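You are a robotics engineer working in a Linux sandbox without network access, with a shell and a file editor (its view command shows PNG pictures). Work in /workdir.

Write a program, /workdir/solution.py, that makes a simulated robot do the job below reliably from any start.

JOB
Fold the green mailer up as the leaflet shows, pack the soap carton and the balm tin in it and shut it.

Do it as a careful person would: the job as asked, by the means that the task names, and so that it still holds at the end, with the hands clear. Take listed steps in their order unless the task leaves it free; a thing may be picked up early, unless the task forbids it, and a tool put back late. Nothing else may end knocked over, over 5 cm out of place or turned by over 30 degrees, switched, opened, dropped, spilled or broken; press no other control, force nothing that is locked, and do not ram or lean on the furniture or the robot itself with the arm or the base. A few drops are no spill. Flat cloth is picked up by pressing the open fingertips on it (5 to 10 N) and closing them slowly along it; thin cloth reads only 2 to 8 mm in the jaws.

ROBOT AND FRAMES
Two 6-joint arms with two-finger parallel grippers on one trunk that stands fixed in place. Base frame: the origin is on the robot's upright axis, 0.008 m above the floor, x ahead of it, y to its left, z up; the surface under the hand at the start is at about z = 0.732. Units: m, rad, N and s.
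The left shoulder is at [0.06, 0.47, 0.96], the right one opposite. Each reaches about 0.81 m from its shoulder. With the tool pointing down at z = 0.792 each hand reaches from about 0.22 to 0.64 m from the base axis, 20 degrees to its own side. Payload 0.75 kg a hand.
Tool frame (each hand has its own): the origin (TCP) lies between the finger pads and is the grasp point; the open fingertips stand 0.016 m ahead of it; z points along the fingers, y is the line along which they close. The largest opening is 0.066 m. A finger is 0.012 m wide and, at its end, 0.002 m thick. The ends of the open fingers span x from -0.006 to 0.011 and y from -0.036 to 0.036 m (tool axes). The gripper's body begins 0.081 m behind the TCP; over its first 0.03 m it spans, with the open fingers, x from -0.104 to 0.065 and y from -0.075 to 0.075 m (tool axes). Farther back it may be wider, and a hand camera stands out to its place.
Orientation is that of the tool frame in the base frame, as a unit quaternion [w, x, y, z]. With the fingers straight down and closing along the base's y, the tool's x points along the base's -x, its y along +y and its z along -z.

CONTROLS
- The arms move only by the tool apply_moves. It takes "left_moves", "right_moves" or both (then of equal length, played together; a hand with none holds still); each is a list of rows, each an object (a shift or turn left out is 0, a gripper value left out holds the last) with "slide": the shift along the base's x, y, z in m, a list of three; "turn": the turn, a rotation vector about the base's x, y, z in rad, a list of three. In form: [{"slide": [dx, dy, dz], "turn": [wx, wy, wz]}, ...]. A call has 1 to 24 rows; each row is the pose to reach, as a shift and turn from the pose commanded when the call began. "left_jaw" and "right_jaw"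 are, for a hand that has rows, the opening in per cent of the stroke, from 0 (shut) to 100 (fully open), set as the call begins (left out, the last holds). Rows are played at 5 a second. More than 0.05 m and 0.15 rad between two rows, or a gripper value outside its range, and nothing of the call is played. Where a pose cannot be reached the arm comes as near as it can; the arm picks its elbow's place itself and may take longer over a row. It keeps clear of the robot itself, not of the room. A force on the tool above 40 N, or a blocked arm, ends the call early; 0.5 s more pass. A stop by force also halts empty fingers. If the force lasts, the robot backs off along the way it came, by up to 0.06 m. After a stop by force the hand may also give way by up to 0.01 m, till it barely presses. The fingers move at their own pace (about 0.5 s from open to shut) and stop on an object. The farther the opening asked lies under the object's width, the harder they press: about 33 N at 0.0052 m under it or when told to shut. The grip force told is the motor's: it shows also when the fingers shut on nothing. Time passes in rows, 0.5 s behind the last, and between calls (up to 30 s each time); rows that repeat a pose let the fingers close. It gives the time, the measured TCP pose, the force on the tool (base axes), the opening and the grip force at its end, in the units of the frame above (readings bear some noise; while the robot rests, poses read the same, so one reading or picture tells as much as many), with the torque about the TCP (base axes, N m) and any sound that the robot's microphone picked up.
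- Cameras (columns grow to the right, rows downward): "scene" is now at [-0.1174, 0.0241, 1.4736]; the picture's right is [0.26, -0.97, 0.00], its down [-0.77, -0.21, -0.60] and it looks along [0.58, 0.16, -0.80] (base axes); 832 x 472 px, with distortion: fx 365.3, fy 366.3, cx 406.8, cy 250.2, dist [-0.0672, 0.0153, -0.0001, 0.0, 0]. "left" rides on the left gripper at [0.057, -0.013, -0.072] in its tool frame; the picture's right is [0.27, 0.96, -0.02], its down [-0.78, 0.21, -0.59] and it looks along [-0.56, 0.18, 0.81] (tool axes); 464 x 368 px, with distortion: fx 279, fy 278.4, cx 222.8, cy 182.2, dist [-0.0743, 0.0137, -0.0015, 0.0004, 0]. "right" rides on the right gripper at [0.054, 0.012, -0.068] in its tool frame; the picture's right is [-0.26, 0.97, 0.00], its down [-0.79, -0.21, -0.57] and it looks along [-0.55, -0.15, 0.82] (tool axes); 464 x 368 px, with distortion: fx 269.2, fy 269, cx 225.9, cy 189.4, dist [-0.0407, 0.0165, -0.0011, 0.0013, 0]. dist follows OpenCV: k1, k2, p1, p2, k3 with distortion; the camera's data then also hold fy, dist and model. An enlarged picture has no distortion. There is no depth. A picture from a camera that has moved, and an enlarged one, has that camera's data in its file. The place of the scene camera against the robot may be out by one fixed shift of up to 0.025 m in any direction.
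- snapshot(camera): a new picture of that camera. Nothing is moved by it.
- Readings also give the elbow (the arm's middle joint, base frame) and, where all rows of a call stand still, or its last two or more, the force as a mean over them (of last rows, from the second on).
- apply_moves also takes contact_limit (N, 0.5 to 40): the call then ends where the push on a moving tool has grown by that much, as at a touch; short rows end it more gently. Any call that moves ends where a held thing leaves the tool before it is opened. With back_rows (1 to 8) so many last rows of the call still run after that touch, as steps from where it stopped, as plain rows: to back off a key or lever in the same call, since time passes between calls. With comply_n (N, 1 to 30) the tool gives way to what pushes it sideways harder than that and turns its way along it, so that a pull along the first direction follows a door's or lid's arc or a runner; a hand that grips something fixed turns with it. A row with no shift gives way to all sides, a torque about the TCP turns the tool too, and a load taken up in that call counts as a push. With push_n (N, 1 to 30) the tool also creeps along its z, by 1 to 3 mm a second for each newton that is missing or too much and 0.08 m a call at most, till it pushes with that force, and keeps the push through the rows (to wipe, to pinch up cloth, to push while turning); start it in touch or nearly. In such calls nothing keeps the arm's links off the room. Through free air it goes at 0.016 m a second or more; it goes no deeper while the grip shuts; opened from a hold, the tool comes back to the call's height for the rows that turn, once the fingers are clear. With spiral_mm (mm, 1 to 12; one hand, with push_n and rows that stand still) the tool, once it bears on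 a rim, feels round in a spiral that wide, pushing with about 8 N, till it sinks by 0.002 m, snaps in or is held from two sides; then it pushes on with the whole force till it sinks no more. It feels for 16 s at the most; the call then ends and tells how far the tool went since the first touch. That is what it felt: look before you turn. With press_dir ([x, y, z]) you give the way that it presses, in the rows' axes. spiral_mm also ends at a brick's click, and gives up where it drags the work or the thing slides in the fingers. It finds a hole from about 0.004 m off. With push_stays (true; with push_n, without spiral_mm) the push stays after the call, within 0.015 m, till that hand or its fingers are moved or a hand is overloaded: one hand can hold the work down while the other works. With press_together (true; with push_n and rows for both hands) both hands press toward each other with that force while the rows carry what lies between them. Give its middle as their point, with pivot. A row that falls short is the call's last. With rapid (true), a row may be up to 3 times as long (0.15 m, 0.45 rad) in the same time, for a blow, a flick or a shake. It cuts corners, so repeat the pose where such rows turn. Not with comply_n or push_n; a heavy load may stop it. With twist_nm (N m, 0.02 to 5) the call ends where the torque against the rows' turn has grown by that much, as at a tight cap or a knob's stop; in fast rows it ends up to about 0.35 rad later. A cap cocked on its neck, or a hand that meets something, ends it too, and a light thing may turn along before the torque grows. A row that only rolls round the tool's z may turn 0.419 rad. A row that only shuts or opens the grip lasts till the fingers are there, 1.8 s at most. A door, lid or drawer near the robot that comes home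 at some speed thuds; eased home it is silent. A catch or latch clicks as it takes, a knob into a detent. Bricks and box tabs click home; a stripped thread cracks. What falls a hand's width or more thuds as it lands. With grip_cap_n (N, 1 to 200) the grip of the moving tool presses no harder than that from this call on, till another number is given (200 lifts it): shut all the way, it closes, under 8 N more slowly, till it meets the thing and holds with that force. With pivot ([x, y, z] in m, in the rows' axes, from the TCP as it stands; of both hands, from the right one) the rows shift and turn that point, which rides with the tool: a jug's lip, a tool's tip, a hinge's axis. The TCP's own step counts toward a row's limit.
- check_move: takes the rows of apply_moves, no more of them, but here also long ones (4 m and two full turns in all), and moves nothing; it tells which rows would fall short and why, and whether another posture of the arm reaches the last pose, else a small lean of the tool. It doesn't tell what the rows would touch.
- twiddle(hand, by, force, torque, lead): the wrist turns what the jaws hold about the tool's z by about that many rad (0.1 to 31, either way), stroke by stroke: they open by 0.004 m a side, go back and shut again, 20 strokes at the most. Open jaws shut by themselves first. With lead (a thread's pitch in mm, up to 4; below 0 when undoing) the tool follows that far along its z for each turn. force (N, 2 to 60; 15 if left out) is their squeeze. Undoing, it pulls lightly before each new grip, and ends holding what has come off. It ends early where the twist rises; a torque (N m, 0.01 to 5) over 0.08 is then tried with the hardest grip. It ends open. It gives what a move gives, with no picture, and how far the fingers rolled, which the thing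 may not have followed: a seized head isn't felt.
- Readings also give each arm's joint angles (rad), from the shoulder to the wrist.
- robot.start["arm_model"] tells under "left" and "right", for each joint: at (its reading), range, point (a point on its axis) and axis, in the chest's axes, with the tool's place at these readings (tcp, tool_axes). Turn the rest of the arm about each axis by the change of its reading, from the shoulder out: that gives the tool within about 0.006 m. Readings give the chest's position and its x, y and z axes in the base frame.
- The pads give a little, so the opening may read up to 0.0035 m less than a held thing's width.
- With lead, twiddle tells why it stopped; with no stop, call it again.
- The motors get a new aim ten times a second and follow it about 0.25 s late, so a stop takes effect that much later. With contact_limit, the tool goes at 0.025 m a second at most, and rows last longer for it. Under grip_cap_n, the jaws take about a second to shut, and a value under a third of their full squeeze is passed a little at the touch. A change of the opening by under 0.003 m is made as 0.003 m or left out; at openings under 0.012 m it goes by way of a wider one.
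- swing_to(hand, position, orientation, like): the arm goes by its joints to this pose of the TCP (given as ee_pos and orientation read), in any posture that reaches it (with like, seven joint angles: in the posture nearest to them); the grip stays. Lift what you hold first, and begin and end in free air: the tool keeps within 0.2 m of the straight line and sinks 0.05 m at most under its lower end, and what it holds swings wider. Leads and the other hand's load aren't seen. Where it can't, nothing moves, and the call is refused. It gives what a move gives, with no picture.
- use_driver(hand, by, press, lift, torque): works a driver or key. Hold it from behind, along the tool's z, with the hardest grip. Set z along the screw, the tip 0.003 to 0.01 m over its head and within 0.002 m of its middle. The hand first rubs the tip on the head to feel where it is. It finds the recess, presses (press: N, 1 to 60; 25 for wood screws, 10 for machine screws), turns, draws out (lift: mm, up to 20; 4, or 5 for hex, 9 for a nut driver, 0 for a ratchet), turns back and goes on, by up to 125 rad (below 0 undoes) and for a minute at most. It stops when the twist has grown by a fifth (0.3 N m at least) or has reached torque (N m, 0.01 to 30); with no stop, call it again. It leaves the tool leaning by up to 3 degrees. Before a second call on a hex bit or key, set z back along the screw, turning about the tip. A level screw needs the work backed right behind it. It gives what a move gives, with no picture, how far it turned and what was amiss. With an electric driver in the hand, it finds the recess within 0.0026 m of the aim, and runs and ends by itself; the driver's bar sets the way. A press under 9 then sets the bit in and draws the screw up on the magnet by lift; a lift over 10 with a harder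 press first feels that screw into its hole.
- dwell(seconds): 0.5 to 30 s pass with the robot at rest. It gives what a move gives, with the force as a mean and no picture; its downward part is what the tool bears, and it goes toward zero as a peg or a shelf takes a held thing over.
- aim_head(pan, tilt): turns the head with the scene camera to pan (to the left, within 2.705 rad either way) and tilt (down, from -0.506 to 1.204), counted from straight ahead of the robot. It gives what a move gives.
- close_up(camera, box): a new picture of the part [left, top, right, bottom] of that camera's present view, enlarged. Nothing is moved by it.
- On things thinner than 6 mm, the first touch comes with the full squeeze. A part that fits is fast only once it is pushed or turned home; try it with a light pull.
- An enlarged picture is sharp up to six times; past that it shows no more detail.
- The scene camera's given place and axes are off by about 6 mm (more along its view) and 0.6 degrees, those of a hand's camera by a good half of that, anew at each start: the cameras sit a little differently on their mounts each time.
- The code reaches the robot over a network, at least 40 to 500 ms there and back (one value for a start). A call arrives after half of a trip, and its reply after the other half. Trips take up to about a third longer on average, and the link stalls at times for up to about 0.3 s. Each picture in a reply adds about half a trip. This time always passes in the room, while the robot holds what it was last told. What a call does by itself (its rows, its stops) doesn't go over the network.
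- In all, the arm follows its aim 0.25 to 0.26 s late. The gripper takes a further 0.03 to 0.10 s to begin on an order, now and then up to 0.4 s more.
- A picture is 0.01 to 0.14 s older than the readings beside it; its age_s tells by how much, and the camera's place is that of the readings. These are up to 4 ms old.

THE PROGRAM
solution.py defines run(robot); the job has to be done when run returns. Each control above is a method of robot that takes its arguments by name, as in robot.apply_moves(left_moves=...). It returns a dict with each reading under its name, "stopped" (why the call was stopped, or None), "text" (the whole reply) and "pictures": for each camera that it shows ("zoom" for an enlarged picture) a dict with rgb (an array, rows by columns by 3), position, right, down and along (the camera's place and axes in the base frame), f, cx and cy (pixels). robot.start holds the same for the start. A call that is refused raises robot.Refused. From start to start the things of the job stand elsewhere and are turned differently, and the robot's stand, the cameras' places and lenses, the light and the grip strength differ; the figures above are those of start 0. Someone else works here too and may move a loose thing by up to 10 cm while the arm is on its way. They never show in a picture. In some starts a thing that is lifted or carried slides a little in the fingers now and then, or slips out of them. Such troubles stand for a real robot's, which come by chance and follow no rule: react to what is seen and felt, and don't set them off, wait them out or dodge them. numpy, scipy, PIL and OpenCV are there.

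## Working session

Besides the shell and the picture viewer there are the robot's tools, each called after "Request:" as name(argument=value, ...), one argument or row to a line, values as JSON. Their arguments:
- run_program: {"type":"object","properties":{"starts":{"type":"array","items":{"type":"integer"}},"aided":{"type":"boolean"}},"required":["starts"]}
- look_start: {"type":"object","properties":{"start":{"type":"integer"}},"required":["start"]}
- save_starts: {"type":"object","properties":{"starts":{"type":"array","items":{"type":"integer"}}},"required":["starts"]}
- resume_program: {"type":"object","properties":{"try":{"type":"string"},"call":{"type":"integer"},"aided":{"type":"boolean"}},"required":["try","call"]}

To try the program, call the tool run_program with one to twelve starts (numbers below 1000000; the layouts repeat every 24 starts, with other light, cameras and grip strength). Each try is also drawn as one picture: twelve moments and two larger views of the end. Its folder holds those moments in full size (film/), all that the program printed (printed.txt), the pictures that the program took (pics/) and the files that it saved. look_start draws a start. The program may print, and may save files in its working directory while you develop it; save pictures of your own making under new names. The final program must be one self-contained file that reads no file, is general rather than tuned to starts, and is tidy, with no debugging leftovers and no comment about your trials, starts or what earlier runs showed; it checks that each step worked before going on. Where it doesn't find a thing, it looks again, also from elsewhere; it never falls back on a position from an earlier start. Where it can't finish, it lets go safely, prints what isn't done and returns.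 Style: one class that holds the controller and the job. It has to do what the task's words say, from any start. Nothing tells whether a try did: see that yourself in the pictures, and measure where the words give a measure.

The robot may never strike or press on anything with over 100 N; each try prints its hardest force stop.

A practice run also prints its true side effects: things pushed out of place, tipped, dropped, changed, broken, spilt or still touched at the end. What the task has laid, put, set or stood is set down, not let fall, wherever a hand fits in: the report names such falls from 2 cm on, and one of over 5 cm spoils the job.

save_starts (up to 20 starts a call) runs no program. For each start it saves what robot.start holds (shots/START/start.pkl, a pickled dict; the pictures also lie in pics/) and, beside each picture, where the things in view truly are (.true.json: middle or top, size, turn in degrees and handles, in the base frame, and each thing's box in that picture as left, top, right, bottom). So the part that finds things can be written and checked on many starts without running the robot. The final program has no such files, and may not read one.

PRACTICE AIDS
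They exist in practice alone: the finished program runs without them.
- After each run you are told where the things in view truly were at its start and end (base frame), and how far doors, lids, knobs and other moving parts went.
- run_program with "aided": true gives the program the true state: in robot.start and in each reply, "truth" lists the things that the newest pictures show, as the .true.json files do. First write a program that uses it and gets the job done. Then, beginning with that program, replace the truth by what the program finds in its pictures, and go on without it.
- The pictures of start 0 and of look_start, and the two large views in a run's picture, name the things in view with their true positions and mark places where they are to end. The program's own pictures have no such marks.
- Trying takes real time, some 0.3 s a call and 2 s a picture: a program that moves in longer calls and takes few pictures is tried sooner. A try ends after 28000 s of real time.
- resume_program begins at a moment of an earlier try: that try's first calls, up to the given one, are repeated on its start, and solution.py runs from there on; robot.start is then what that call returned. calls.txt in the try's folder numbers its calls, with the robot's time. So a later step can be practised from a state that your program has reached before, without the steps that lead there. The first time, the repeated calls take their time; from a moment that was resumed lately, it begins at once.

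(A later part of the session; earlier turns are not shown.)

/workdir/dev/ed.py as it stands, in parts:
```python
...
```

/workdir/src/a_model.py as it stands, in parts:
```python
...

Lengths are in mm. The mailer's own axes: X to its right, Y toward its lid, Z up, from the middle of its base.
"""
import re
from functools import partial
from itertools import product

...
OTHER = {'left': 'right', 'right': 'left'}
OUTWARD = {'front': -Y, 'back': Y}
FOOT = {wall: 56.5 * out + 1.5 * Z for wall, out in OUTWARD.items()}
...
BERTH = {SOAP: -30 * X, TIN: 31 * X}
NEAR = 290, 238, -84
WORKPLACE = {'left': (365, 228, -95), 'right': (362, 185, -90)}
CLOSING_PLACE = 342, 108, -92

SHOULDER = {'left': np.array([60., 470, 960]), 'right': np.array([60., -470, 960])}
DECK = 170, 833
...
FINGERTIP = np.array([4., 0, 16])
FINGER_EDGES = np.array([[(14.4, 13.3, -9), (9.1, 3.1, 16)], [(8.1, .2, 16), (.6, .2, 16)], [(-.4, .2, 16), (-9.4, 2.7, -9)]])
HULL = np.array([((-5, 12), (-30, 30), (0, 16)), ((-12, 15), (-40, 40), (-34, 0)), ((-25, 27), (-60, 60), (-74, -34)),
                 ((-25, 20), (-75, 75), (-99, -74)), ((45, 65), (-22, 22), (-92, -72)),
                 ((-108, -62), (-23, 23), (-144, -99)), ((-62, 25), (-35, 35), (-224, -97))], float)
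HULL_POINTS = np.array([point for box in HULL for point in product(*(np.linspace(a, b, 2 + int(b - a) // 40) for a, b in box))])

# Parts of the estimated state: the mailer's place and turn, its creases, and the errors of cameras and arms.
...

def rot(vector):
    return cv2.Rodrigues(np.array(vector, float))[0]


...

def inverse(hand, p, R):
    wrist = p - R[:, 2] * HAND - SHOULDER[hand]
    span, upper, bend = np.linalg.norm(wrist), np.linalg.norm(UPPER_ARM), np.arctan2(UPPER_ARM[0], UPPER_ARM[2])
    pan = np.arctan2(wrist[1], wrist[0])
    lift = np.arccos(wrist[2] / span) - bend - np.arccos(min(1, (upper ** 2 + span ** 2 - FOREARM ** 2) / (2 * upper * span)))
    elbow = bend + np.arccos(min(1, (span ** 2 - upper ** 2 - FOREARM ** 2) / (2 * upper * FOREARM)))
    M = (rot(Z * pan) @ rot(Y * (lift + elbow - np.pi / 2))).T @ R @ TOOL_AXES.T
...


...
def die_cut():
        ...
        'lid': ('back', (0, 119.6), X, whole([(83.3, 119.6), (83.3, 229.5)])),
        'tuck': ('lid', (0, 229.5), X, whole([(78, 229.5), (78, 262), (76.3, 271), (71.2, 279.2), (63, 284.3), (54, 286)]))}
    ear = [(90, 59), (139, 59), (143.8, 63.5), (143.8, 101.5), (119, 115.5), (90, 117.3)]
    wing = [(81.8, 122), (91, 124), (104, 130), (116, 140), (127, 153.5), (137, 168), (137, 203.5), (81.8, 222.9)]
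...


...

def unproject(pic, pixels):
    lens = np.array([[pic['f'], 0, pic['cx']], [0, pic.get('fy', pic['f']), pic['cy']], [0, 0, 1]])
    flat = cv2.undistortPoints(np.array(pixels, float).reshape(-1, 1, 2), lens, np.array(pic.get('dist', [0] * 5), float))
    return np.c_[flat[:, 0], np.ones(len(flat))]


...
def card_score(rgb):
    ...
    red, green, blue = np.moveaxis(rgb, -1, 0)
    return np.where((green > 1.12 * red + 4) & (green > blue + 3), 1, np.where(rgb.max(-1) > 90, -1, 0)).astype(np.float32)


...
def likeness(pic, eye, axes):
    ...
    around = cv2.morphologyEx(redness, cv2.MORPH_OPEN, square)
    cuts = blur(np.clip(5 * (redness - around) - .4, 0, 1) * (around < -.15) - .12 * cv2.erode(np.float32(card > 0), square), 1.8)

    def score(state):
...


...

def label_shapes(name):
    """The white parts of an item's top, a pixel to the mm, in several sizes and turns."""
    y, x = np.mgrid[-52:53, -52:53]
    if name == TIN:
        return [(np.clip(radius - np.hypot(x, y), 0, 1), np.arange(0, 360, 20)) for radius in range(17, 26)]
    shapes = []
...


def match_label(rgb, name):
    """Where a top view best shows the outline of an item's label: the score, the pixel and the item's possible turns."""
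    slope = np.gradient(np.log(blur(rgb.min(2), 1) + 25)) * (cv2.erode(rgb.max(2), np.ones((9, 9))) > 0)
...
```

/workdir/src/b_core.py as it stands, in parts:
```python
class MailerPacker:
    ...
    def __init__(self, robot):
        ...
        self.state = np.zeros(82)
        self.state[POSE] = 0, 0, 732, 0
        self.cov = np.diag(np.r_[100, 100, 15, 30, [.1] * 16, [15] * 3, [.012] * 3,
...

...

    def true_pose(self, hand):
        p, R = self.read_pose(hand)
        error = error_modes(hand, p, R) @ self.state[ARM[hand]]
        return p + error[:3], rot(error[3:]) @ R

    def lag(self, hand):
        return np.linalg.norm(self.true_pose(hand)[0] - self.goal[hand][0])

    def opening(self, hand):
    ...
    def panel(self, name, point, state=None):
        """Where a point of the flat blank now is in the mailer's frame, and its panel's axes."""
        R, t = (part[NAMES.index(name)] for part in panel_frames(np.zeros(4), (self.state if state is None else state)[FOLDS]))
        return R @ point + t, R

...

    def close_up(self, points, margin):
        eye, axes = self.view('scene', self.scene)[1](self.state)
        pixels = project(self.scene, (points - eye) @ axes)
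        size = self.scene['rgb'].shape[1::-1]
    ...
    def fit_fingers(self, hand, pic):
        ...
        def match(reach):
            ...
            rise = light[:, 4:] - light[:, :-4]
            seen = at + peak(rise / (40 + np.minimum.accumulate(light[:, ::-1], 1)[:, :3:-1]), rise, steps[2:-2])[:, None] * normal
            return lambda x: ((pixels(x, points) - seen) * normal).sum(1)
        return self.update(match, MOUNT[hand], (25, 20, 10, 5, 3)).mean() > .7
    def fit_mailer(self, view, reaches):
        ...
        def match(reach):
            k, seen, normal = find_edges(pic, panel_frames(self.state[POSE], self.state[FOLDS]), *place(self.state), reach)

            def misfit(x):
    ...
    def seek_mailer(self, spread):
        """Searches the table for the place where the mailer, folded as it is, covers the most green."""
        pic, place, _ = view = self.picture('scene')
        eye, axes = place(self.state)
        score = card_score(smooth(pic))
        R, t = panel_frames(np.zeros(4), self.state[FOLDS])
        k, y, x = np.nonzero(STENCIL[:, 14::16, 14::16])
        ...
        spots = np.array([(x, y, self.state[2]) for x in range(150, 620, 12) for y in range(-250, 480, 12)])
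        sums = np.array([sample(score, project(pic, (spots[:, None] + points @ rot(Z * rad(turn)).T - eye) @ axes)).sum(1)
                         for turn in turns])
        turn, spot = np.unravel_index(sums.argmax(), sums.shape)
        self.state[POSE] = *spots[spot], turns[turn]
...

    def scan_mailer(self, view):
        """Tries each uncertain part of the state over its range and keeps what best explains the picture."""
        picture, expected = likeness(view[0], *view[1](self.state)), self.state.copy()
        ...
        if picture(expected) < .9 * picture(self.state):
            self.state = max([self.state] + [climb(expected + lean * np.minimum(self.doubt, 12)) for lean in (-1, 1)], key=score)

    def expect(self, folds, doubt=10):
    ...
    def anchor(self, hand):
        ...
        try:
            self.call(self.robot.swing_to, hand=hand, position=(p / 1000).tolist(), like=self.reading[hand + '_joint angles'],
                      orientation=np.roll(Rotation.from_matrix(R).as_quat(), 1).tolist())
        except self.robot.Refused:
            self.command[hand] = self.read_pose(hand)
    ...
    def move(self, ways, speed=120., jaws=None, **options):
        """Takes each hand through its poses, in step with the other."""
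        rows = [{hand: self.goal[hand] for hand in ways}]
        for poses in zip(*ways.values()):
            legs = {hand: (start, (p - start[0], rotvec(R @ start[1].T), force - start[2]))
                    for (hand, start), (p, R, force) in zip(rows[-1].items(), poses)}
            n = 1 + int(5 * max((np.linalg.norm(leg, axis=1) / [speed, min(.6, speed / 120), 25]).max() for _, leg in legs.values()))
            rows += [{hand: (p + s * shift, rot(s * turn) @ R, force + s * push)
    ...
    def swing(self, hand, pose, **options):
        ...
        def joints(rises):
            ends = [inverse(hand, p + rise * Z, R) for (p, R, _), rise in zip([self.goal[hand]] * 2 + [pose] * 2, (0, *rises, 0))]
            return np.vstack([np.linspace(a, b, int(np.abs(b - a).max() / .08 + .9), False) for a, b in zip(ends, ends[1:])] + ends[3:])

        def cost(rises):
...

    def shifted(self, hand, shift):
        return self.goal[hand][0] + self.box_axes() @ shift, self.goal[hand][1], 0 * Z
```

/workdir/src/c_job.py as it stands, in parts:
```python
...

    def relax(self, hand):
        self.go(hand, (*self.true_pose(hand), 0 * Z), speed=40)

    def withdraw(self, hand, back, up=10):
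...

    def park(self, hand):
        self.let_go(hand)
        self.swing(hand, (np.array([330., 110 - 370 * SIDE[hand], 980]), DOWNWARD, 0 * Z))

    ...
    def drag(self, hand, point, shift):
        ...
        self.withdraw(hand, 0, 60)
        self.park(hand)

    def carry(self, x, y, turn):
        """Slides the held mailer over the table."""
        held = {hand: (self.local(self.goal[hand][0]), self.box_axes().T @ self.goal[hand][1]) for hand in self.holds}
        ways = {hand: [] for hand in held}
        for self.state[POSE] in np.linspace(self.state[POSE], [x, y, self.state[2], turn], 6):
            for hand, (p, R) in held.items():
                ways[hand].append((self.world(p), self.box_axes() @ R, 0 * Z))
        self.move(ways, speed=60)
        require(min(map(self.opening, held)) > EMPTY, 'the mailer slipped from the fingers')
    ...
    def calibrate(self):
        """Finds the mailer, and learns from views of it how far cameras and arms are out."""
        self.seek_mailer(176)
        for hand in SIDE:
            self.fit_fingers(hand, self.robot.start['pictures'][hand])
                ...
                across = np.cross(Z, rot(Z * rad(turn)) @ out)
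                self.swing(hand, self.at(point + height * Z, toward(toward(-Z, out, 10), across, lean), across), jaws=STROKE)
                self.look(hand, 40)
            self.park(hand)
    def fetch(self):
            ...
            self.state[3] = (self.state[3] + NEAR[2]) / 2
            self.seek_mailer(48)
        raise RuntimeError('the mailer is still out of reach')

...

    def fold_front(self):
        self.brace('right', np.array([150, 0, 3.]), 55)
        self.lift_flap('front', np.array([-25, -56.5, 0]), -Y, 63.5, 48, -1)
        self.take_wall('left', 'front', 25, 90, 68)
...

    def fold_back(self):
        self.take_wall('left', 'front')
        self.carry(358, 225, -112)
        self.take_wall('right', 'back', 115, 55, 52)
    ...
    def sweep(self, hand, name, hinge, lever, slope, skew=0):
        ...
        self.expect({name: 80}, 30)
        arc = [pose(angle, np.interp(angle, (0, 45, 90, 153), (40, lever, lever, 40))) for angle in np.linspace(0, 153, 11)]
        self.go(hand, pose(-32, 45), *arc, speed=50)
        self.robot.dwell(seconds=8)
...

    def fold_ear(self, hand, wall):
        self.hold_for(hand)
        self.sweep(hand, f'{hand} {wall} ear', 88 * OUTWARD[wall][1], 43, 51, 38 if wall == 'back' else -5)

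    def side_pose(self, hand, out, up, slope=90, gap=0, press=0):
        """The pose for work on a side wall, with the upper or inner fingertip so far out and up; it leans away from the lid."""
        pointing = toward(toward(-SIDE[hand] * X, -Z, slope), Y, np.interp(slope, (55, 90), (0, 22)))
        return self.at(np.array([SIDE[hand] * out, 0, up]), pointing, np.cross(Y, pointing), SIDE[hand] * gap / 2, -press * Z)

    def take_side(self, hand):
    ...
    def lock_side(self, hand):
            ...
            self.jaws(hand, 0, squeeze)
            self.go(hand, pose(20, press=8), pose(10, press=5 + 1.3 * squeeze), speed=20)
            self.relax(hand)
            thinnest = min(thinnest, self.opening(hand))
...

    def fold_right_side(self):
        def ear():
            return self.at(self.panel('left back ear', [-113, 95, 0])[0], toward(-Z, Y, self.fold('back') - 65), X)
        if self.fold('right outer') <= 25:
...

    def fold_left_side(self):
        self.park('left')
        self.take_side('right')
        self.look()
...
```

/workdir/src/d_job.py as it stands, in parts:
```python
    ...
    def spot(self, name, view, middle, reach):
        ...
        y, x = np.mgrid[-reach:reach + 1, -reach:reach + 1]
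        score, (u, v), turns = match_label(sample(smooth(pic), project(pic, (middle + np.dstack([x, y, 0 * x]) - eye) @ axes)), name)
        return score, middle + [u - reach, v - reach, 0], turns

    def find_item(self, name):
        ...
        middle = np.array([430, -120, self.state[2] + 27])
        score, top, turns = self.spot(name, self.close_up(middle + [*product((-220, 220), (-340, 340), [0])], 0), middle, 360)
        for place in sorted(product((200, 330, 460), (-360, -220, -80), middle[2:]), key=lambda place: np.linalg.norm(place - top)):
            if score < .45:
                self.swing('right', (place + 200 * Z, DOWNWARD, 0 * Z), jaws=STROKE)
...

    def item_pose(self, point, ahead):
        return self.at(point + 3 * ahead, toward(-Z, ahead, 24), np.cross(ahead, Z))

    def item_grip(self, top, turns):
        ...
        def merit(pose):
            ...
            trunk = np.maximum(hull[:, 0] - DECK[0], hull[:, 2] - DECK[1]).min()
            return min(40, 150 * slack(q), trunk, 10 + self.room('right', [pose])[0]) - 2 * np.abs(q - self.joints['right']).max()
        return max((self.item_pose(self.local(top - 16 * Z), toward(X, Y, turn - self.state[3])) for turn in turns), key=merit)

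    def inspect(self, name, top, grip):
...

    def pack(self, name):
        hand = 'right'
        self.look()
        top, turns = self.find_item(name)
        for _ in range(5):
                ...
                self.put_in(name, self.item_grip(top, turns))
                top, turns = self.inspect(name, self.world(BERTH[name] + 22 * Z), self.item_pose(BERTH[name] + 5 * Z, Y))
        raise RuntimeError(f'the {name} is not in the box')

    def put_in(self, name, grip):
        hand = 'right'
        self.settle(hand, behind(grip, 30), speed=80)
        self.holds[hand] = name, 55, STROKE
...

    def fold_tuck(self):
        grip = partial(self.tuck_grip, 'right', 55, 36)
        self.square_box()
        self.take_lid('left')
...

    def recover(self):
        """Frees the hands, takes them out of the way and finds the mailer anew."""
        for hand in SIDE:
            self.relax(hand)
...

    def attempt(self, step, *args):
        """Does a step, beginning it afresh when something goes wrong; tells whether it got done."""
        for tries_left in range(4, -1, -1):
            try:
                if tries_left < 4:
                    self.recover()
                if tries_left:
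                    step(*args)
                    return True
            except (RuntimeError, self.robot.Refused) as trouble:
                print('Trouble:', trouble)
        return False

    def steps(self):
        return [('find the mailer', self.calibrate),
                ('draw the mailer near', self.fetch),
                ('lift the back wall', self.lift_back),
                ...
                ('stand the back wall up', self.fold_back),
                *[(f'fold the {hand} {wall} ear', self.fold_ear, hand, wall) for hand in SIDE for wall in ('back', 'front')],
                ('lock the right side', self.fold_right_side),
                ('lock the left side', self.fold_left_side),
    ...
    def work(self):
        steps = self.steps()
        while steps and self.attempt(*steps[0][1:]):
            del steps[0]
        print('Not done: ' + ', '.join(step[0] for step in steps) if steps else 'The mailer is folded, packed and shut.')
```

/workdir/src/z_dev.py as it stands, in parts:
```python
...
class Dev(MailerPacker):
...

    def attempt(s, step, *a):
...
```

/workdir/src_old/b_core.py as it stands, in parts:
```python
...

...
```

```bash
cd /workdir && python3 - <<'E'
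import sys; sys.path.insert(0,'dev')
from ed import sub
sub('src/a_model.py',
('import re\n','import re\nfrom contextlib import suppress\n'),
("""Lengths are in mm. The mailer's own axes: X to its right, Y toward its lid, Z up, from the middle of its base.
""","""Lengths are in mm, folds and slopes in degrees, forces in N. The mailer's own axes: X to its right, Y toward its lid,
Z up, from the middle of its base. A pose is the TCP's place, its axes and the force with which it presses.
"""),
("OUTWARD = {","\n# The mailer, what goes into it, and where the hands reach it best (x, y and turn in the base frame).\nOUTWARD = {"),
("NEAR = 290, 238, -84\n","NOMINAL_TABLE_HEIGHT = 732\nNEAR = 290, 238, -84\n"),
("SHOULDER = {","# The robot: its arms, the give of their joints, and the shape of a hand in the tool's axes.\nSHOULDER = {"),
("[(8.1, .2, 16), (.6, .2, 16)], [(-.4","[(8.1, .2, 16), (.6, .2, 16)],\n                         [(-.4"),
("[point for box in HULL for point in product(","[point for box in HULL\n                        for point in product("),
("def rot(vector):\n",'def rot(vector):\n    """The matrix of a rotation vector."""\n'),
("def inverse(hand, p, R):\n",'def inverse(hand, p, R):\n    """The joint angles that give the TCP this place and these axes."""\n'),
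("""    lift = np.arccos(wrist[2] / span) - bend - np.arccos(min(1, (upper ** 2 + span ** 2 - FOREARM ** 2) / (2 * upper * span)))
""","""    rise = np.arccos(min(1, (upper ** 2 + span ** 2 - FOREARM ** 2) / (2 * upper * span)))
    lift = np.arccos(wrist[2] / span) - bend - rise
"""),
("whole([(78, 229.5), (78, 262),","whole(\n            [(78, 229.5), (78, 262),"),
("def unproject(pic, pixels):\n",'def unproject(pic, pixels):\n    """The rays through pixels, in the camera\'s axes."""\n'),
("""    flat = cv2.undistortPoints(np.array(pixels, float).reshape(-1, 1, 2), lens, np.array(pic.get('dist', [0] * 5), float))
""","""    distortion = np.array(pic.get('dist', [0] * 5), float)
    flat = cv2.undistortPoints(np.array(pixels, float).reshape(-1, 1, 2), lens, distortion)
"""),
("""    return np.where((green > 1.12 * red + 4) & (green > blue + 3), 1, np.where(rgb.max(-1) > 90, -1, 0)).astype(np.float32)
""","""    card = (green > 1.12 * red + 4) & (green > blue + 3)
    return np.where(card, 1, np.where(rgb.max(-1) > 90, -1, 0)).astype(np.float32)
"""),
("""    cuts = blur(np.clip(5 * (redness - around) - .4, 0, 1) * (around < -.15) - .12 * cv2.erode(np.float32(card > 0), square), 1.8)
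""","""    slits = np.clip(5 * (redness - around) - .4, 0, 1) * (around < -.15)
    cuts = blur(slits - .12 * cv2.erode(np.float32(card > 0), square), 1.8)
"""),
("\n\n\n\ndef label_shapes","\n\n\ndef label_shapes"),
("the score, the pixel and the item's possible turns.","the score, the pixel and the possible turns."),
)
sub('src/b_core.py',
("0, 0, 732, 0","0, 0, NOMINAL_TABLE_HEIGHT, 0"),
("    def true_pose(self, hand):\n",'    def true_pose(self, hand):\n        """The reading, put right by the estimated errors of the arm."""\n'),
("    def lag(self, hand):\n",'    def lag(self, hand):\n        """How far the hand is from where it was sent."""\n'),
("""        R, t = (part[NAMES.index(name)] for part in panel_frames(np.zeros(4), (self.state if state is None else state)[FOLDS]))
""","""        folds = (self.state if state is None else state)[FOLDS]
        R, t = (part[NAMES.index(name)] for part in panel_frames(np.zeros(4), folds))
"""),
("    def close_up(self, points, margin):\n",'    def close_up(self, points, margin):\n        """An enlarged view of these points with the scene camera."""\n'),
("""            seen = at + peak(rise / (40 + np.minimum.accumulate(light[:, ::-1], 1)[:, :3:-1]), rise, steps[2:-2])[:, None] * normal
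""","""            darkest = np.minimum.accumulate(light[:, ::-1], 1)[:, :3:-1]
            seen = at + peak(rise / (40 + darkest), rise, steps[2:-2])[:, None] * normal
"""),
("""            k, seen, normal = find_edges(pic, panel_frames(self.state[POSE], self.state[FOLDS]), *place(self.state), reach)
""","""            frames = panel_frames(self.state[POSE], self.state[FOLDS])
            k, seen, normal = find_edges(pic, frames, *place(self.state), reach)
"""),
("""        pic, place, _ = view = self.picture('scene')
        eye, axes = place(self.state)
        score = card_score(smooth(pic))
""","""        self.scene, place, _ = view = self.picture('scene')
        eye, axes = place(self.state)
        score = card_score(smooth(self.scene))
"""),
("""        sums = np.array([sample(score, project(pic, (spots[:, None] + points @ rot(Z * rad(turn)).T - eye) @ axes)).sum(1)
                         for turn in turns])
""","""        placed = (spots[:, None] + points @ rot(Z * rad(turn)).T for turn in turns)
        sums = np.array([sample(score, project(self.scene, (cloud - eye) @ axes)).sum(1) for cloud in placed])
"""),
("""    def scan_mailer(self, view):
""",'''    def find_mailer(self, spread):
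        """Seeks the mailer; where it is not seen, the head turns to look elsewhere."""
        for pan in (.6, -.2, .2):
            with suppress(RuntimeError, self.robot.Refused):
                return self.seek_mailer(spread)
            self.call(self.robot.aim_head, pan=pan, tilt=.92)
            self.cov[SCENE, SCENE] += np.square([3] * 3 + [.005] * 3)
        self.seek_mailer(spread)

    def scan_mailer(self, view):
'''),
("""            self.state = max([self.state] + [climb(expected + lean * np.minimum(self.doubt, 12)) for lean in (-1, 1)], key=score)
""","""            others = [climb(expected + lean * np.minimum(self.doubt, 12)) for lean in (-1, 1)]
            self.state = max(self.state, *others, key=score)
"""),
("""position=(p / 1000).tolist(), like=self.reading[hand + '_joint angles'],
                      orientation=np.roll(Rotation.from_matrix(R).as_quat(), 1).tolist())
""","""like=self.reading[hand + '_joint angles'],
                      position=(p / 1000).tolist(), orientation=np.roll(Rotation.from_matrix(R).as_quat(), 1).tolist())
"""),
("""        rows = [{hand: self.goal[hand] for hand in ways}]
""","""        rows, rates = [{hand: self.goal[hand] for hand in ways}], [speed, min(.6, speed / 120), 25]
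"""),
("(np.linalg.norm(leg, axis=1) / [speed, min(.6, speed / 120), 25])","(np.linalg.norm(leg, axis=1) / rates)"),
("""            ends = [inverse(hand, p + rise * Z, R) for (p, R, _), rise in zip([self.goal[hand]] * 2 + [pose] * 2, (0, *rises, 0))]
            return np.vstack([np.linspace(a, b, int(np.abs(b - a).max() / .08 + .9), False) for a, b in zip(ends, ends[1:])] + ends[3:])
""","""            corners = zip([self.goal[hand]] * 2 + [pose] * 2, (0, *rises, 0))
            ends = [inverse(hand, p + rise * Z, R) for (p, R, _), rise in corners]
            legs = [np.linspace(a, b, int(np.abs(b - a).max() / .08 + .9), False) for a, b in zip(ends, ends[1:])]
            return np.vstack(legs + ends[3:])
"""),
("    def shifted(self, hand, shift):\n",'    def shifted(self, hand, shift):\n        """The hand\'s pose, shifted along the mailer\'s axes."""\n'),
)
sub('src/c_job.py',
("    def relax(self, hand):\n",'    def relax(self, hand):\n        """Stops pressing, wherever the hand has got to."""\n'),
("    def park(self, hand):\n",'    def park(self, hand):\n        """Takes the hand out of the other\'s way and out of the scene camera\'s view of the work."""\n'),
("        self.seek_mailer(176)\n","        self.find_mailer(176)\n"),
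("            self.seek_mailer(48)\n","            self.find_mailer(48)\n"),
("""                self.swing(hand, self.at(point + height * Z, toward(toward(-Z, out, 10), across, lean), across), jaws=STROKE)
""","""                pointing = toward(toward(-Z, out, 10), across, lean)
                self.swing(hand, self.at(point + height * Z, pointing, across), jaws=STROKE)
"""),
("    def fold_front(self):\n",'    def fold_front(self):\n        """Lifts the front wall off the table and creases it."""\n'),
("    def fold_back(self):\n",'    def fold_back(self):\n        """Hands the mailer over to the right hand, which creases the back wall."""\n'),
("""        arc = [pose(angle, np.interp(angle, (0, 45, 90, 153), (40, lever, lever, 40))) for angle in np.linspace(0, 153, 11)]
""","""        angles = np.linspace(0, 153, 11)
        arc = list(map(pose, angles, np.interp(angles, (0, 45, 90, 153), (40, lever, lever, 40))))
"""),
("    def fold_ear(self, hand, wall):\n",'    def fold_ear(self, hand, wall):\n        """Folds in the ear at this hand\'s end of the front or back wall."""\n'),
("The pose for work on a side wall, with the upper or inner fingertip so far out and up; it leans away from the lid.","The pose at a side wall, with the upper or inner fingertip so far out and up; it leans away from the lid."),
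("""        return self.at(np.array([SIDE[hand] * out, 0, up]), pointing, np.cross(Y, pointing), SIDE[hand] * gap / 2, -press * Z)
""","""        point = np.array([SIDE[hand] * out, 0, up])
        return self.at(point, pointing, np.cross(Y, pointing), SIDE[hand] * gap / 2, -press * Z)
"""),
("""            self.go(hand, pose(20, press=8), pose(10, press=5 + 1.3 * squeeze), speed=20)
""","""            with suppress(RuntimeError):  # A stop by force only ends this stroke.
                self.go(hand, pose(20, press=8), pose(10, press=5 + 1.3 * squeeze), speed=20)
"""),
("    def fold_right_side(self):\n",'    def fold_right_side(self):\n        """Folds and locks the right side while the left hand keeps the back wall upright by its ear."""\n'),
("    def fold_left_side(self):\n",'    def fold_left_side(self):\n        """Folds and locks the left side while the right hand holds the finished one."""\n'),
)
sub('src/d_job.py',
("""        score, (u, v), turns = match_label(sample(smooth(pic), project(pic, (middle + np.dstack([x, y, 0 * x]) - eye) @ axes)), name)
""","""        from_above = sample(smooth(pic), project(pic, (middle + np.dstack([x, y, 0 * x]) - eye) @ axes))
        score, (u, v), turns = match_label(from_above, name)
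"""),
("""        score, top, turns = self.spot(name, self.close_up(middle + [*product((-220, 220), (-340, 340), [0])], 0), middle, 360)
        for place in sorted(product((200, 330, 460), (-360, -220, -80), middle[2:]), key=lambda place: np.linalg.norm(place - top)):
""","""        within_reach = self.close_up(middle + [*product((-220, 220), (-340, 340), [0])], 0)
        score, top, turns = self.spot(name, within_reach, middle, 360)
        places = product((200, 330, 460), (-360, -220, -80), middle[2:])
        for place in sorted(places, key=lambda place: np.linalg.norm(place - top)):
"""),
("    def item_pose(self, point, ahead):\n",'    def item_pose(self, point, ahead):\n        """The pose that holds an item at a point, the fingers pointing down and a little ahead."""\n'),
("""            return min(40, 150 * slack(q), trunk, 10 + self.room('right', [pose])[0]) - 2 * np.abs(q - self.joints['right']).max()
        return max((self.item_pose(self.local(top - 16 * Z), toward(X, Y, turn - self.state[3])) for turn in turns), key=merit)
""","""            margin = min(40, 150 * slack(q), trunk, 10 + self.room('right', [pose])[0])
            return margin - 2 * np.abs(q - self.joints['right']).max()
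        point = self.local(top - 16 * Z)
        return max((self.item_pose(point, toward(X, Y, turn - self.state[3])) for turn in turns), key=merit)
"""),
("    def pack(self, name):\n",'    def pack(self, name):\n        """Finds an item, draws it within reach if need be, puts it in the box and sees that it lies there."""\n'),
("""                top, turns = self.inspect(name, self.world(BERTH[name] + 22 * Z), self.item_pose(BERTH[name] + 5 * Z, Y))
""","""                top, turns = self.inspect(name, self.world(berth + 22 * Z), self.item_pose(berth + 5 * Z, Y))
"""),
("""        hand = 'right'
        self.look()
""","""        hand, berth = 'right', BERTH[name]
        self.look()
"""),
("    def put_in(self, name, grip):\n",'    def put_in(self, name, grip):\n        """Sets an item down in its berth, or back where it was if that goes wrong."""\n'),
("    def fold_tuck(self):\n",'    def fold_tuck(self):\n        """The left hand holds the lid while the right one creases the tuck."""\n'),
('''    def recover(self):
        """Frees the hands, takes them out of the way and finds the mailer anew."""
''','''    # The whole job

    def clear_hands(self):
        """Lets go with both hands and takes them out of the way."""
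'''),
('''            self.park(hand)
        try:
            self.look()
        except RuntimeError:
            self.seek_mailer(64)
''','''            self.park(hand)

    def recover(self):
        """Clears the hands and finds the mailer anew."""
        self.clear_hands()
        try:
            self.look()
        except RuntimeError:
            self.find_mailer(64)
'''),
('''        for tries_left in range(4, -1, -1):
            try:
                if tries_left < 4:
                    self.recover()
                if tries_left:
                    step(*args)
                    return True
            except (RuntimeError, self.robot.Refused) as trouble:
                print('Trouble:', trouble)
''','''        for again in range(4):
            try:
                if again:
                    self.recover()
                step(*args)
                return True
            except (RuntimeError, ValueError, cv2.error, self.robot.Refused) as trouble:
                print(f'Could not {aim}: {trouble}')
'''),
("def attempt(self, step, *args):","def attempt(self, aim, step, *args):"),
("    def steps(self):\n",'    def steps(self):\n        """The job in the leaflet\'s order: each step\'s aim, its method and the method\'s arguments."""\n'),
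("self.fold_ear, hand, wall) for hand in SIDE","self.fold_ear, hand, wall)\n                  for hand in SIDE"),
('''        while steps and self.attempt(*steps[0][1:]):
            del steps[0]
        print('Not done: ' + ', '.join(step[0] for step in steps) if steps else 'The mailer is folded, packed and shut.')''',
'''        while steps and self.attempt(*steps[0]):
            del steps[0]
        if steps:
            self.attempt('let go', self.clear_hands)
            print('Not done:', ', '.join(aim for aim, *_ in steps))
        else:
            print('The mailer is folded, packed and shut.')'''),
)
sub('src/z_dev.py',("    def attempt(s, step, *a):\n        ok = super().attempt(step, *a)","    def attempt(s, aim, step, *a):\n        ok = super().attempt(aim, step, *a)"))
E
cat > mkfinal <<'E'
#!/bin/bash
cd /workdir
{ cat src/a_model.py src/b_core.py src/c_job.py src/d_job.py; printf '\n\ndef run(robot):\n    MailerPacker(robot).work()\n'; } > solution.py
python3 -m py_compile solution.py; rm -rf __pycache__; wc -l solution.py
E
chmod +x mkfinal; ./mkfinal; grep -n '.\{121,\}' solution.py; tail -25 solution.py; grep -n -B4 '^class ' solution.py; ./mk a1; ./dr 0
```

```text
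1285 solution.py
                ('stand the front wall up', self.fold_front),
                ('stand the back wall up', self.fold_back),
                *[(f'fold the {hand} {wall} ear', self.fold_ear, hand, wall)
                  for hand in SIDE for wall in ('back', 'front')],
                ('lock the right side', self.fold_right_side),
                ('lock the left side', self.fold_left_side),
                ('turn the box for packing', self.clear_tray),
                *[(f'pack the {name}', self.pack, name) for name in BERTH],
                ('fold the tuck', self.fold_tuck),
                *[(f'fold the {hand} wing', self.fold_wing, hand) for hand in SIDE],
                ('shut the lid', self.shut)]

    def work(self):
        steps = self.steps()
        while steps and self.attempt(*steps[0]):
            del steps[0]
        if steps:
            self.attempt('let go', self.clear_hands)
            print('Not done:', ', '.join(aim for aim, *_ in steps))
        else:
            print('The mailer is folded, packed and shut.')


def run(robot):
    MailerPacker(robot).work()
339-        found.append((score, (u, v), turns))
340-    return max(found, key=lambda match: match[0])
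341-
342-
343:class MailerPacker:
 113 call right {'right wing/hull0': '1/15:10'} [ 40.  50.  67.  59.  57. -47.]
 396 call left {'tuck/hull0': '1/19:0'} [-23.  -5. 128. -27.  50.  85.]
calls 398
```

```bash
cd /workdir && cat > jobs/head.py <<'E'
def job(d):
    d.call(d.robot.aim_head, pan=-1.7, tilt=.6)
    d.P('ok', d.attempt('find', d.calibrate), d.attempt('fetch', d.fetch))
E
./mk head
```

```text
(no output)
```

Request:
run_program(
  starts=[24,29],
  aided=true,
)

```text
start 24: the program ran to its end; ended at 61 s after 34 calls; force stops 0; side effects: none; picture: runs/098_start24/film.png
truly, at the start (base frame, m): green mailer middle [0.363, 0.258, 0.734], turned -64.0 degrees; soap carton middle [0.342, -0.065, 0.75], turned 96.0 degrees; green mailer inside top [0.367, 0.26, 0.735], turned -64.0 degrees; balm tin middle [0.441, -0.099, 0.749], turned 28.0 degrees; order board middle [0.377, -0.089, 0.736], turned -105.0 degrees; green mailer right inner wall middle [0.447, 0.083, 0.734], turned to 0.0 degrees (shut 90.0, open 0.0); green mailer right front ear middle [0.335, 0.117, 0.734], turned to -0.0 degrees (shut 90.0, open 0.0); green mailer right wall top middle [0.432, 0.114, 0.734], turned to 0.0 degrees (shut 90.0, open 0.0); green mailer right outer wall middle [0.417, 0.145, 0.734], turned to -0.0 degrees (shut 90.0, open 0.0); green mailer back wall middle [0.443, 0.296, 0.734], turned to -0.0 degrees (shut 90.0, open 0.0); green mailer left back ear middle [0.392, 0.399, 0.734], turned to 0.0 degrees (shut 90.0, open 0.0); green mailer left outer wall middle [0.309, 0.371, 0.734], turned to -0.0 degrees (shut 90.0, open 0.0); green mailer left wall top middle [0.294, 0.402, 0.734], turned to 0.0 degrees (shut 90.0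, open 0.0); green mailer lid middle [0.521, 0.333, 0.734], turned to -0.0 degrees (shut 90.0, open 0.0); green mailer left lid wing middle [0.475, 0.428, 0.734], turned to 0.0 degrees (shut 90.0, open 0.0); green mailer front wall middle [0.284, 0.22, 0.734], turned to 0.0 degrees (shut 90.0, open 0.0)
truly, at the end (base frame, m): green mailer middle [0.363, 0.258, 0.734], turned -64.0 degrees; soap carton middle [0.342, -0.065, 0.75], turned 96.0 degrees; green mailer inside top [0.367, 0.26, 0.735], turned -64.0 degrees; balm tin middle [0.441, -0.099, 0.749], turned 28.0 degrees; green mailer left inner wall middle [0.279, 0.433, 0.734], turned to 0.0 degrees (shut 90.0, open 0.0); green mailer left wall top middle [0.294, 0.402, 0.734], turned to 0.0 degrees (shut 90.0, open 0.0); green mailer left back ear middle [0.392, 0.399, 0.734], turned to 0.0 degrees (shut 90.0, open 0.0); green mailer left outer wall middle [0.309, 0.371, 0.734], turned to -0.0 degrees (shut 90.0, open 0.0); green mailer left lid wing middle [0.475, 0.428, 0.734], turned to 0.0 degrees (shut 90.0, open 0.0); order board middle [0.377, -0.089, 0.736], turned -105.0 degrees; green mailer left front ear middle [0.235, 0.324, 0.734], turned to -0.0 degrees (shut 90.0, open 0.0); green mailer back wall middle [0.443, 0.296, 0.734], turned to -0.0 degrees (shut 90.0, open 0.0); green mailer lid middle [0.521, 0.333, 0.734], turned to -0.0 degrees (shut 90.0, open 0.0); green mailer front wall middle [0.284, 0.22, 0.734], turned to 0.0 degrees (shut 90.0, open 0.0); green mailer tuck flap middle [0.595, 0.369, 0.734], turned to -0.0 degrees (shut 90.0, open 0.0); green mailer right back ear middle [0.491, 0.192, 0.734], turned to 0.0 degrees (shut 90.0, open 0.0)
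truly, parts that move: green mailer right inner wall turns from 90 (shut) to 0 (open) degrees: 0 at the start, 0 to 0 on the way, 0 at the end; green mailer right front ear turns from 90 (shut) to 0 (open) degrees: -0 at the start, -0 to -0 on the way, -0 at the end; green mailer right wall top turns from 90 (shut) to 0 (open) degrees: 0 at the start, 0 to 0 on the way, 0 at the end; green mailer right outer wall turns from 90 (shut) to 0 (open) degrees: -0 at the start, -0 to -0 on the way, -0 at the end; green mailer back wall turns from 90 (shut) to 0 (open) degrees: -0 at the start, -0 to -0 on the way, -0 at the end; green mailer left back ear turns from 90 (shut) to 0 (open) degrees: 0 at the start, 0 to 0 on the way, 0 at the end; green mailer left outer wall turns from 90 (shut) to 0 (open) degrees: -0 at the start, -0 to -0 on the way, -0 at the end; green mailer left wall top turns from 90 (shut) to 0 (open) degrees: 0 at the start, 0 to 0 on the way, 0 at the end

start 29: the program ran to its end; ended at 93 s after 52 calls; force stops 0; side effects: none; picture: runs/098_start29/film.png
truly, at the start (base frame, m): green mailer middle [0.331, -0.007, 0.732], turned -118.0 degrees; soap carton middle [0.214, -0.327, 0.748], turned -6.0 degrees; green mailer inside top [0.335, -0.009, 0.733], turned -118.0 degrees; balm tin middle [0.306, -0.348, 0.748], turned 36.0 degrees; green mailer front wall middle [0.254, 0.034, 0.732], turned to 0.0 degrees (shut 90.0, open 0.0); order board middle [0.271, -0.326, 0.734], turned -105.0 degrees; green mailer right front ear middle [0.201, -0.068, 0.732], turned to -0.0 degrees (shut 90.0, open 0.0); green mailer left front ear middle [0.309, 0.135, 0.732], turned to -0.0 degrees (shut 90.0, open 0.0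); green mailer right outer wall middle [0.272, -0.118, 0.732], turned to -0.0 degrees (shut 90.0, open 0.0); green mailer back wall middle [0.409, -0.049, 0.732], turned to -0.0 degrees (shut 90.0, open 0.0); green mailer left outer wall middle [0.39, 0.103, 0.732], turned to -0.0 degrees (shut 90.0, open 0.0); green mailer right wall top middle [0.256, -0.149, 0.732], turned to 0.0 degrees (shut 90.0, open 0.0); green mailer left wall top middle [0.406, 0.134, 0.732], turned to 0.0 degrees (shut 90.0, open 0.0); green mailer right back ear middle [0.354, -0.15, 0.732], turned to 0.0 degrees (shut 90.0, open 0.0); green mailer left back ear middle [0.462, 0.053, 0.732], turned to 0.0 degrees (shut 90.0, open 0.0); green mailer right inner wall middle [0.24, -0.179, 0.732], turned to 0.0 degrees (shut 90.0, open 0.0)
truly, at the end (base frame, m): green mailer middle [0.288, 0.244, 0.732], turned -96.0 degrees; soap carton middle [0.214, -0.327, 0.748], turned -6.0 degrees; green mailer inside top [0.292, 0.243, 0.734], turned -96.0 degrees; balm tin middle [0.306, -0.348, 0.748], turned 36.0 degrees; green mailer left inner wall middle [0.306, 0.437, 0.732], turned to 0.0 degrees (shut 90.0, open 0.0); order board middle [0.271, -0.326, 0.734], turned -105.0 degrees; green mailer left wall top middle [0.303, 0.403, 0.732], turned to -0.0 degrees (shut 90.0, open 0.0); green mailer left outer wall middle [0.3, 0.368, 0.732], turned to 0.0 degrees (shut 90.0, open 0.0); green mailer left back ear middle [0.385, 0.35, 0.732], turned to 0.0 degrees (shut 90.0, open 0.0); green mailer left front ear middle [0.212, 0.367, 0.732], turned to 0.0 degrees (shut 90.0, open 0.0); green mailer left lid wing middle [0.472, 0.331, 0.732], turned to 0.1 degrees (shut 90.0, open 0.0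); green mailer back wall middle [0.375, 0.235, 0.732], turned to -0.0 degrees (shut 90.0, open 0.0); green mailer front wall middle [0.2, 0.252, 0.732], turned to 0.0 degrees (shut 90.0, open 0.0); green mailer lid middle [0.461, 0.227, 0.732], turned to 0.0 degrees (shut 90.0, open 0.0); green mailer right inner wall middle [0.269, 0.05, 0.732], turned to 0.0 degrees (shut 90.0, open 0.0); green mailer tuck flap middle [0.543, 0.219, 0.732], turned to 0.0 degrees (shut 90.0, open 0.0)
truly, parts that move: green mailer front wall turns from 90 (shut) to 0 (open) degrees: 0 at the start, 0 to 0 on the way, 0 at the end; green mailer right front ear turns from 90 (shut) to 0 (open) degrees: -0 at the start, -0 to -0 on the way, -0 at the end; green mailer left front ear turns from 90 (shut) to 0 (open) degrees: -0 at the start, -0 to -0 on the way, 0 at the end; green mailer right outer wall turns from 90 (shut) to 0 (open) degrees: -0 at the start, -0 to -0 on the way, 0 at the end; green mailer back wall turns from 90 (shut) to 0 (open) degrees: -0 at the start, -0 to -0 on the way, -0 at the end; green mailer left outer wall turns from 90 (shut) to 0 (open) degrees: -0 at the start, -0 to -0 on the way, 0 at the end; green mailer right wall top turns from 90 (shut) to 0 (open) degrees: 0 at the start, 0 to 0 on the way, -0 at the end; green mailer left wall top turns from 90 (shut) to 0 (open) degrees: 0 at the start, 0 to 0 on the way, -0 at the end
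```

```bash
cd /workdir && for s in 24 29; do grep -E 'fit|FIT|!|ok|=====' runs/098_start$s/log.txt | cut -c1-130 | head -30; grep aim_head runs/098_start$s/calls.txt; done
```

```text
4 !NOFIT 0/0 150,-130,732,-176 off 213,388,0,112 t0 
6 !NOFIT 0/0 117,-158,732,-176 off 246,416,0,112 t0 
8 fit 258/259 362,251,732,-65 off 1,7,0,1 t0 
9 fit 257/267 360,250,733,-65 off 3,8,-0,1 t0 
10 fit 255/266 360,250,733,-65 off 3,8,-0,1 t0 
11 handfit 173/174 [ 7.1 -6.2  4.3]
12 fit 255/266 356,249,728,-65 off 7,9,4,1 t0 
13 handfit 50/50 [ -1.4 -15.8  -0.3]
15 fit 235/245 361,256,730,-64 off 2,2,3,0 t0 
16 handfit 124/128 [-1.6 -0.6 -1.2]
18 fit 208/219 362,255,731,-64 off 1,3,1,0 t0 
19 handfit 104/104 [-0.7 -0.5 -0.1]
22 fit 229/240 362,255,731,-64 off 1,3,2,0 t0 
23 handfit 106/109 [ 0.9  0.5 -0.5]
26 fit 252/260 362,255,731,-64 off 1,3,1,0 t0 
27 handfit 188/196 [4.  2.2 1.9]
29 fit 253/264 360,256,731,-64 off 3,2,1,0 t0 
30 handfit 119/121 [-0.1 -0.1  0.2]
32 fit 220/224 361,256,731,-64 off 2,2,1,0 t0 
33 handfit 114/115 [ 0.3 -0.9 -1.3]
34 ===== calibrate
34 ===== fetch
34 ok True True
3 4.5 s aim_head
7 14.4 s aim_head
4 !NOFIT 0/0 150,-226,732,-176 off 181,219,-2,58 t0 
6 !NOFIT 0/0 189,-190,732,-181 off 142,183,-2,63 t0 
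8 fit 223/226 327,3,742,-118 off 4,-10,-11,-0 t0 
9 fit 218/227 325,3,742,-118 off 6,-10,-11,-0 t0 
10 fit 221/227 325,3,742,-118 off 6,-10,-11,-0 t0 
11 handfit 188/193 [-11.   -3.6  14.2]
12 fit 219/227 329,2,733,-118 off 2,-9,-2,-0 t0 
13 handfit 31/31 [ 2.6 16.7 -0.6]
15 fit 200/207 326,2,734,-118 off 5,-9,-4,-0 t0 
16 handfit 146/148 [ 1.3 -1.9 -1. ]
18 fit 182/188 329,3,735,-118 off 2,-10,-4,-0 t0 
19 handfit 112/114 [-0.3 -0.1 -0.6]
21 fit 195/201 329,2,734,-118 off 2,-9,-4,-0 t0 
22 handfit 121/122 [ 0.8  0.1 -1.1]
26 fit 197/205 328,1,733,-118 off 3,-8,-2,-0 t0 
27 handfit 147/147 [ -8. -22.   1.]
29 fit 202/209 331,-3,731,-118 off -0,-4,-1,-0 t0 
30 handfit 110/110 [ 0.1 -0.4  0.4]
32 fit 186/194 331,-4,731,-118 off 0,-3,-0,-0 t0 
33 handfit 98/99 [-0.1  0.4  0.9]
34 ===== calibrate
43 fit 200/204 293,198,731,-102 off 0,-5,-0,-0 t0 
44 fit 196/207 292,197,731,-102 off 1,-4,-0,-0 t0 
51 fit 202/206 287,250,731,-95 off 1,-6,-0,-1 t0 
52 fit 193/206 287,248,731,-95 off 1,-4,-0,-1 t0 
52 ===== fetch
52 ok True True
3 3.5 s aim_head
7 11.9 s aim_head
```

```bash
cd /workdir && ./mkfinal && grep -n -i -E 'truth|open\(|pickle|imwrite|start[ s][0-9]' solution.py; df -h /workdir | tail -1
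```

```text
1285 solution.py
/dev/vda        252G  5.0G   77G   7% /
```

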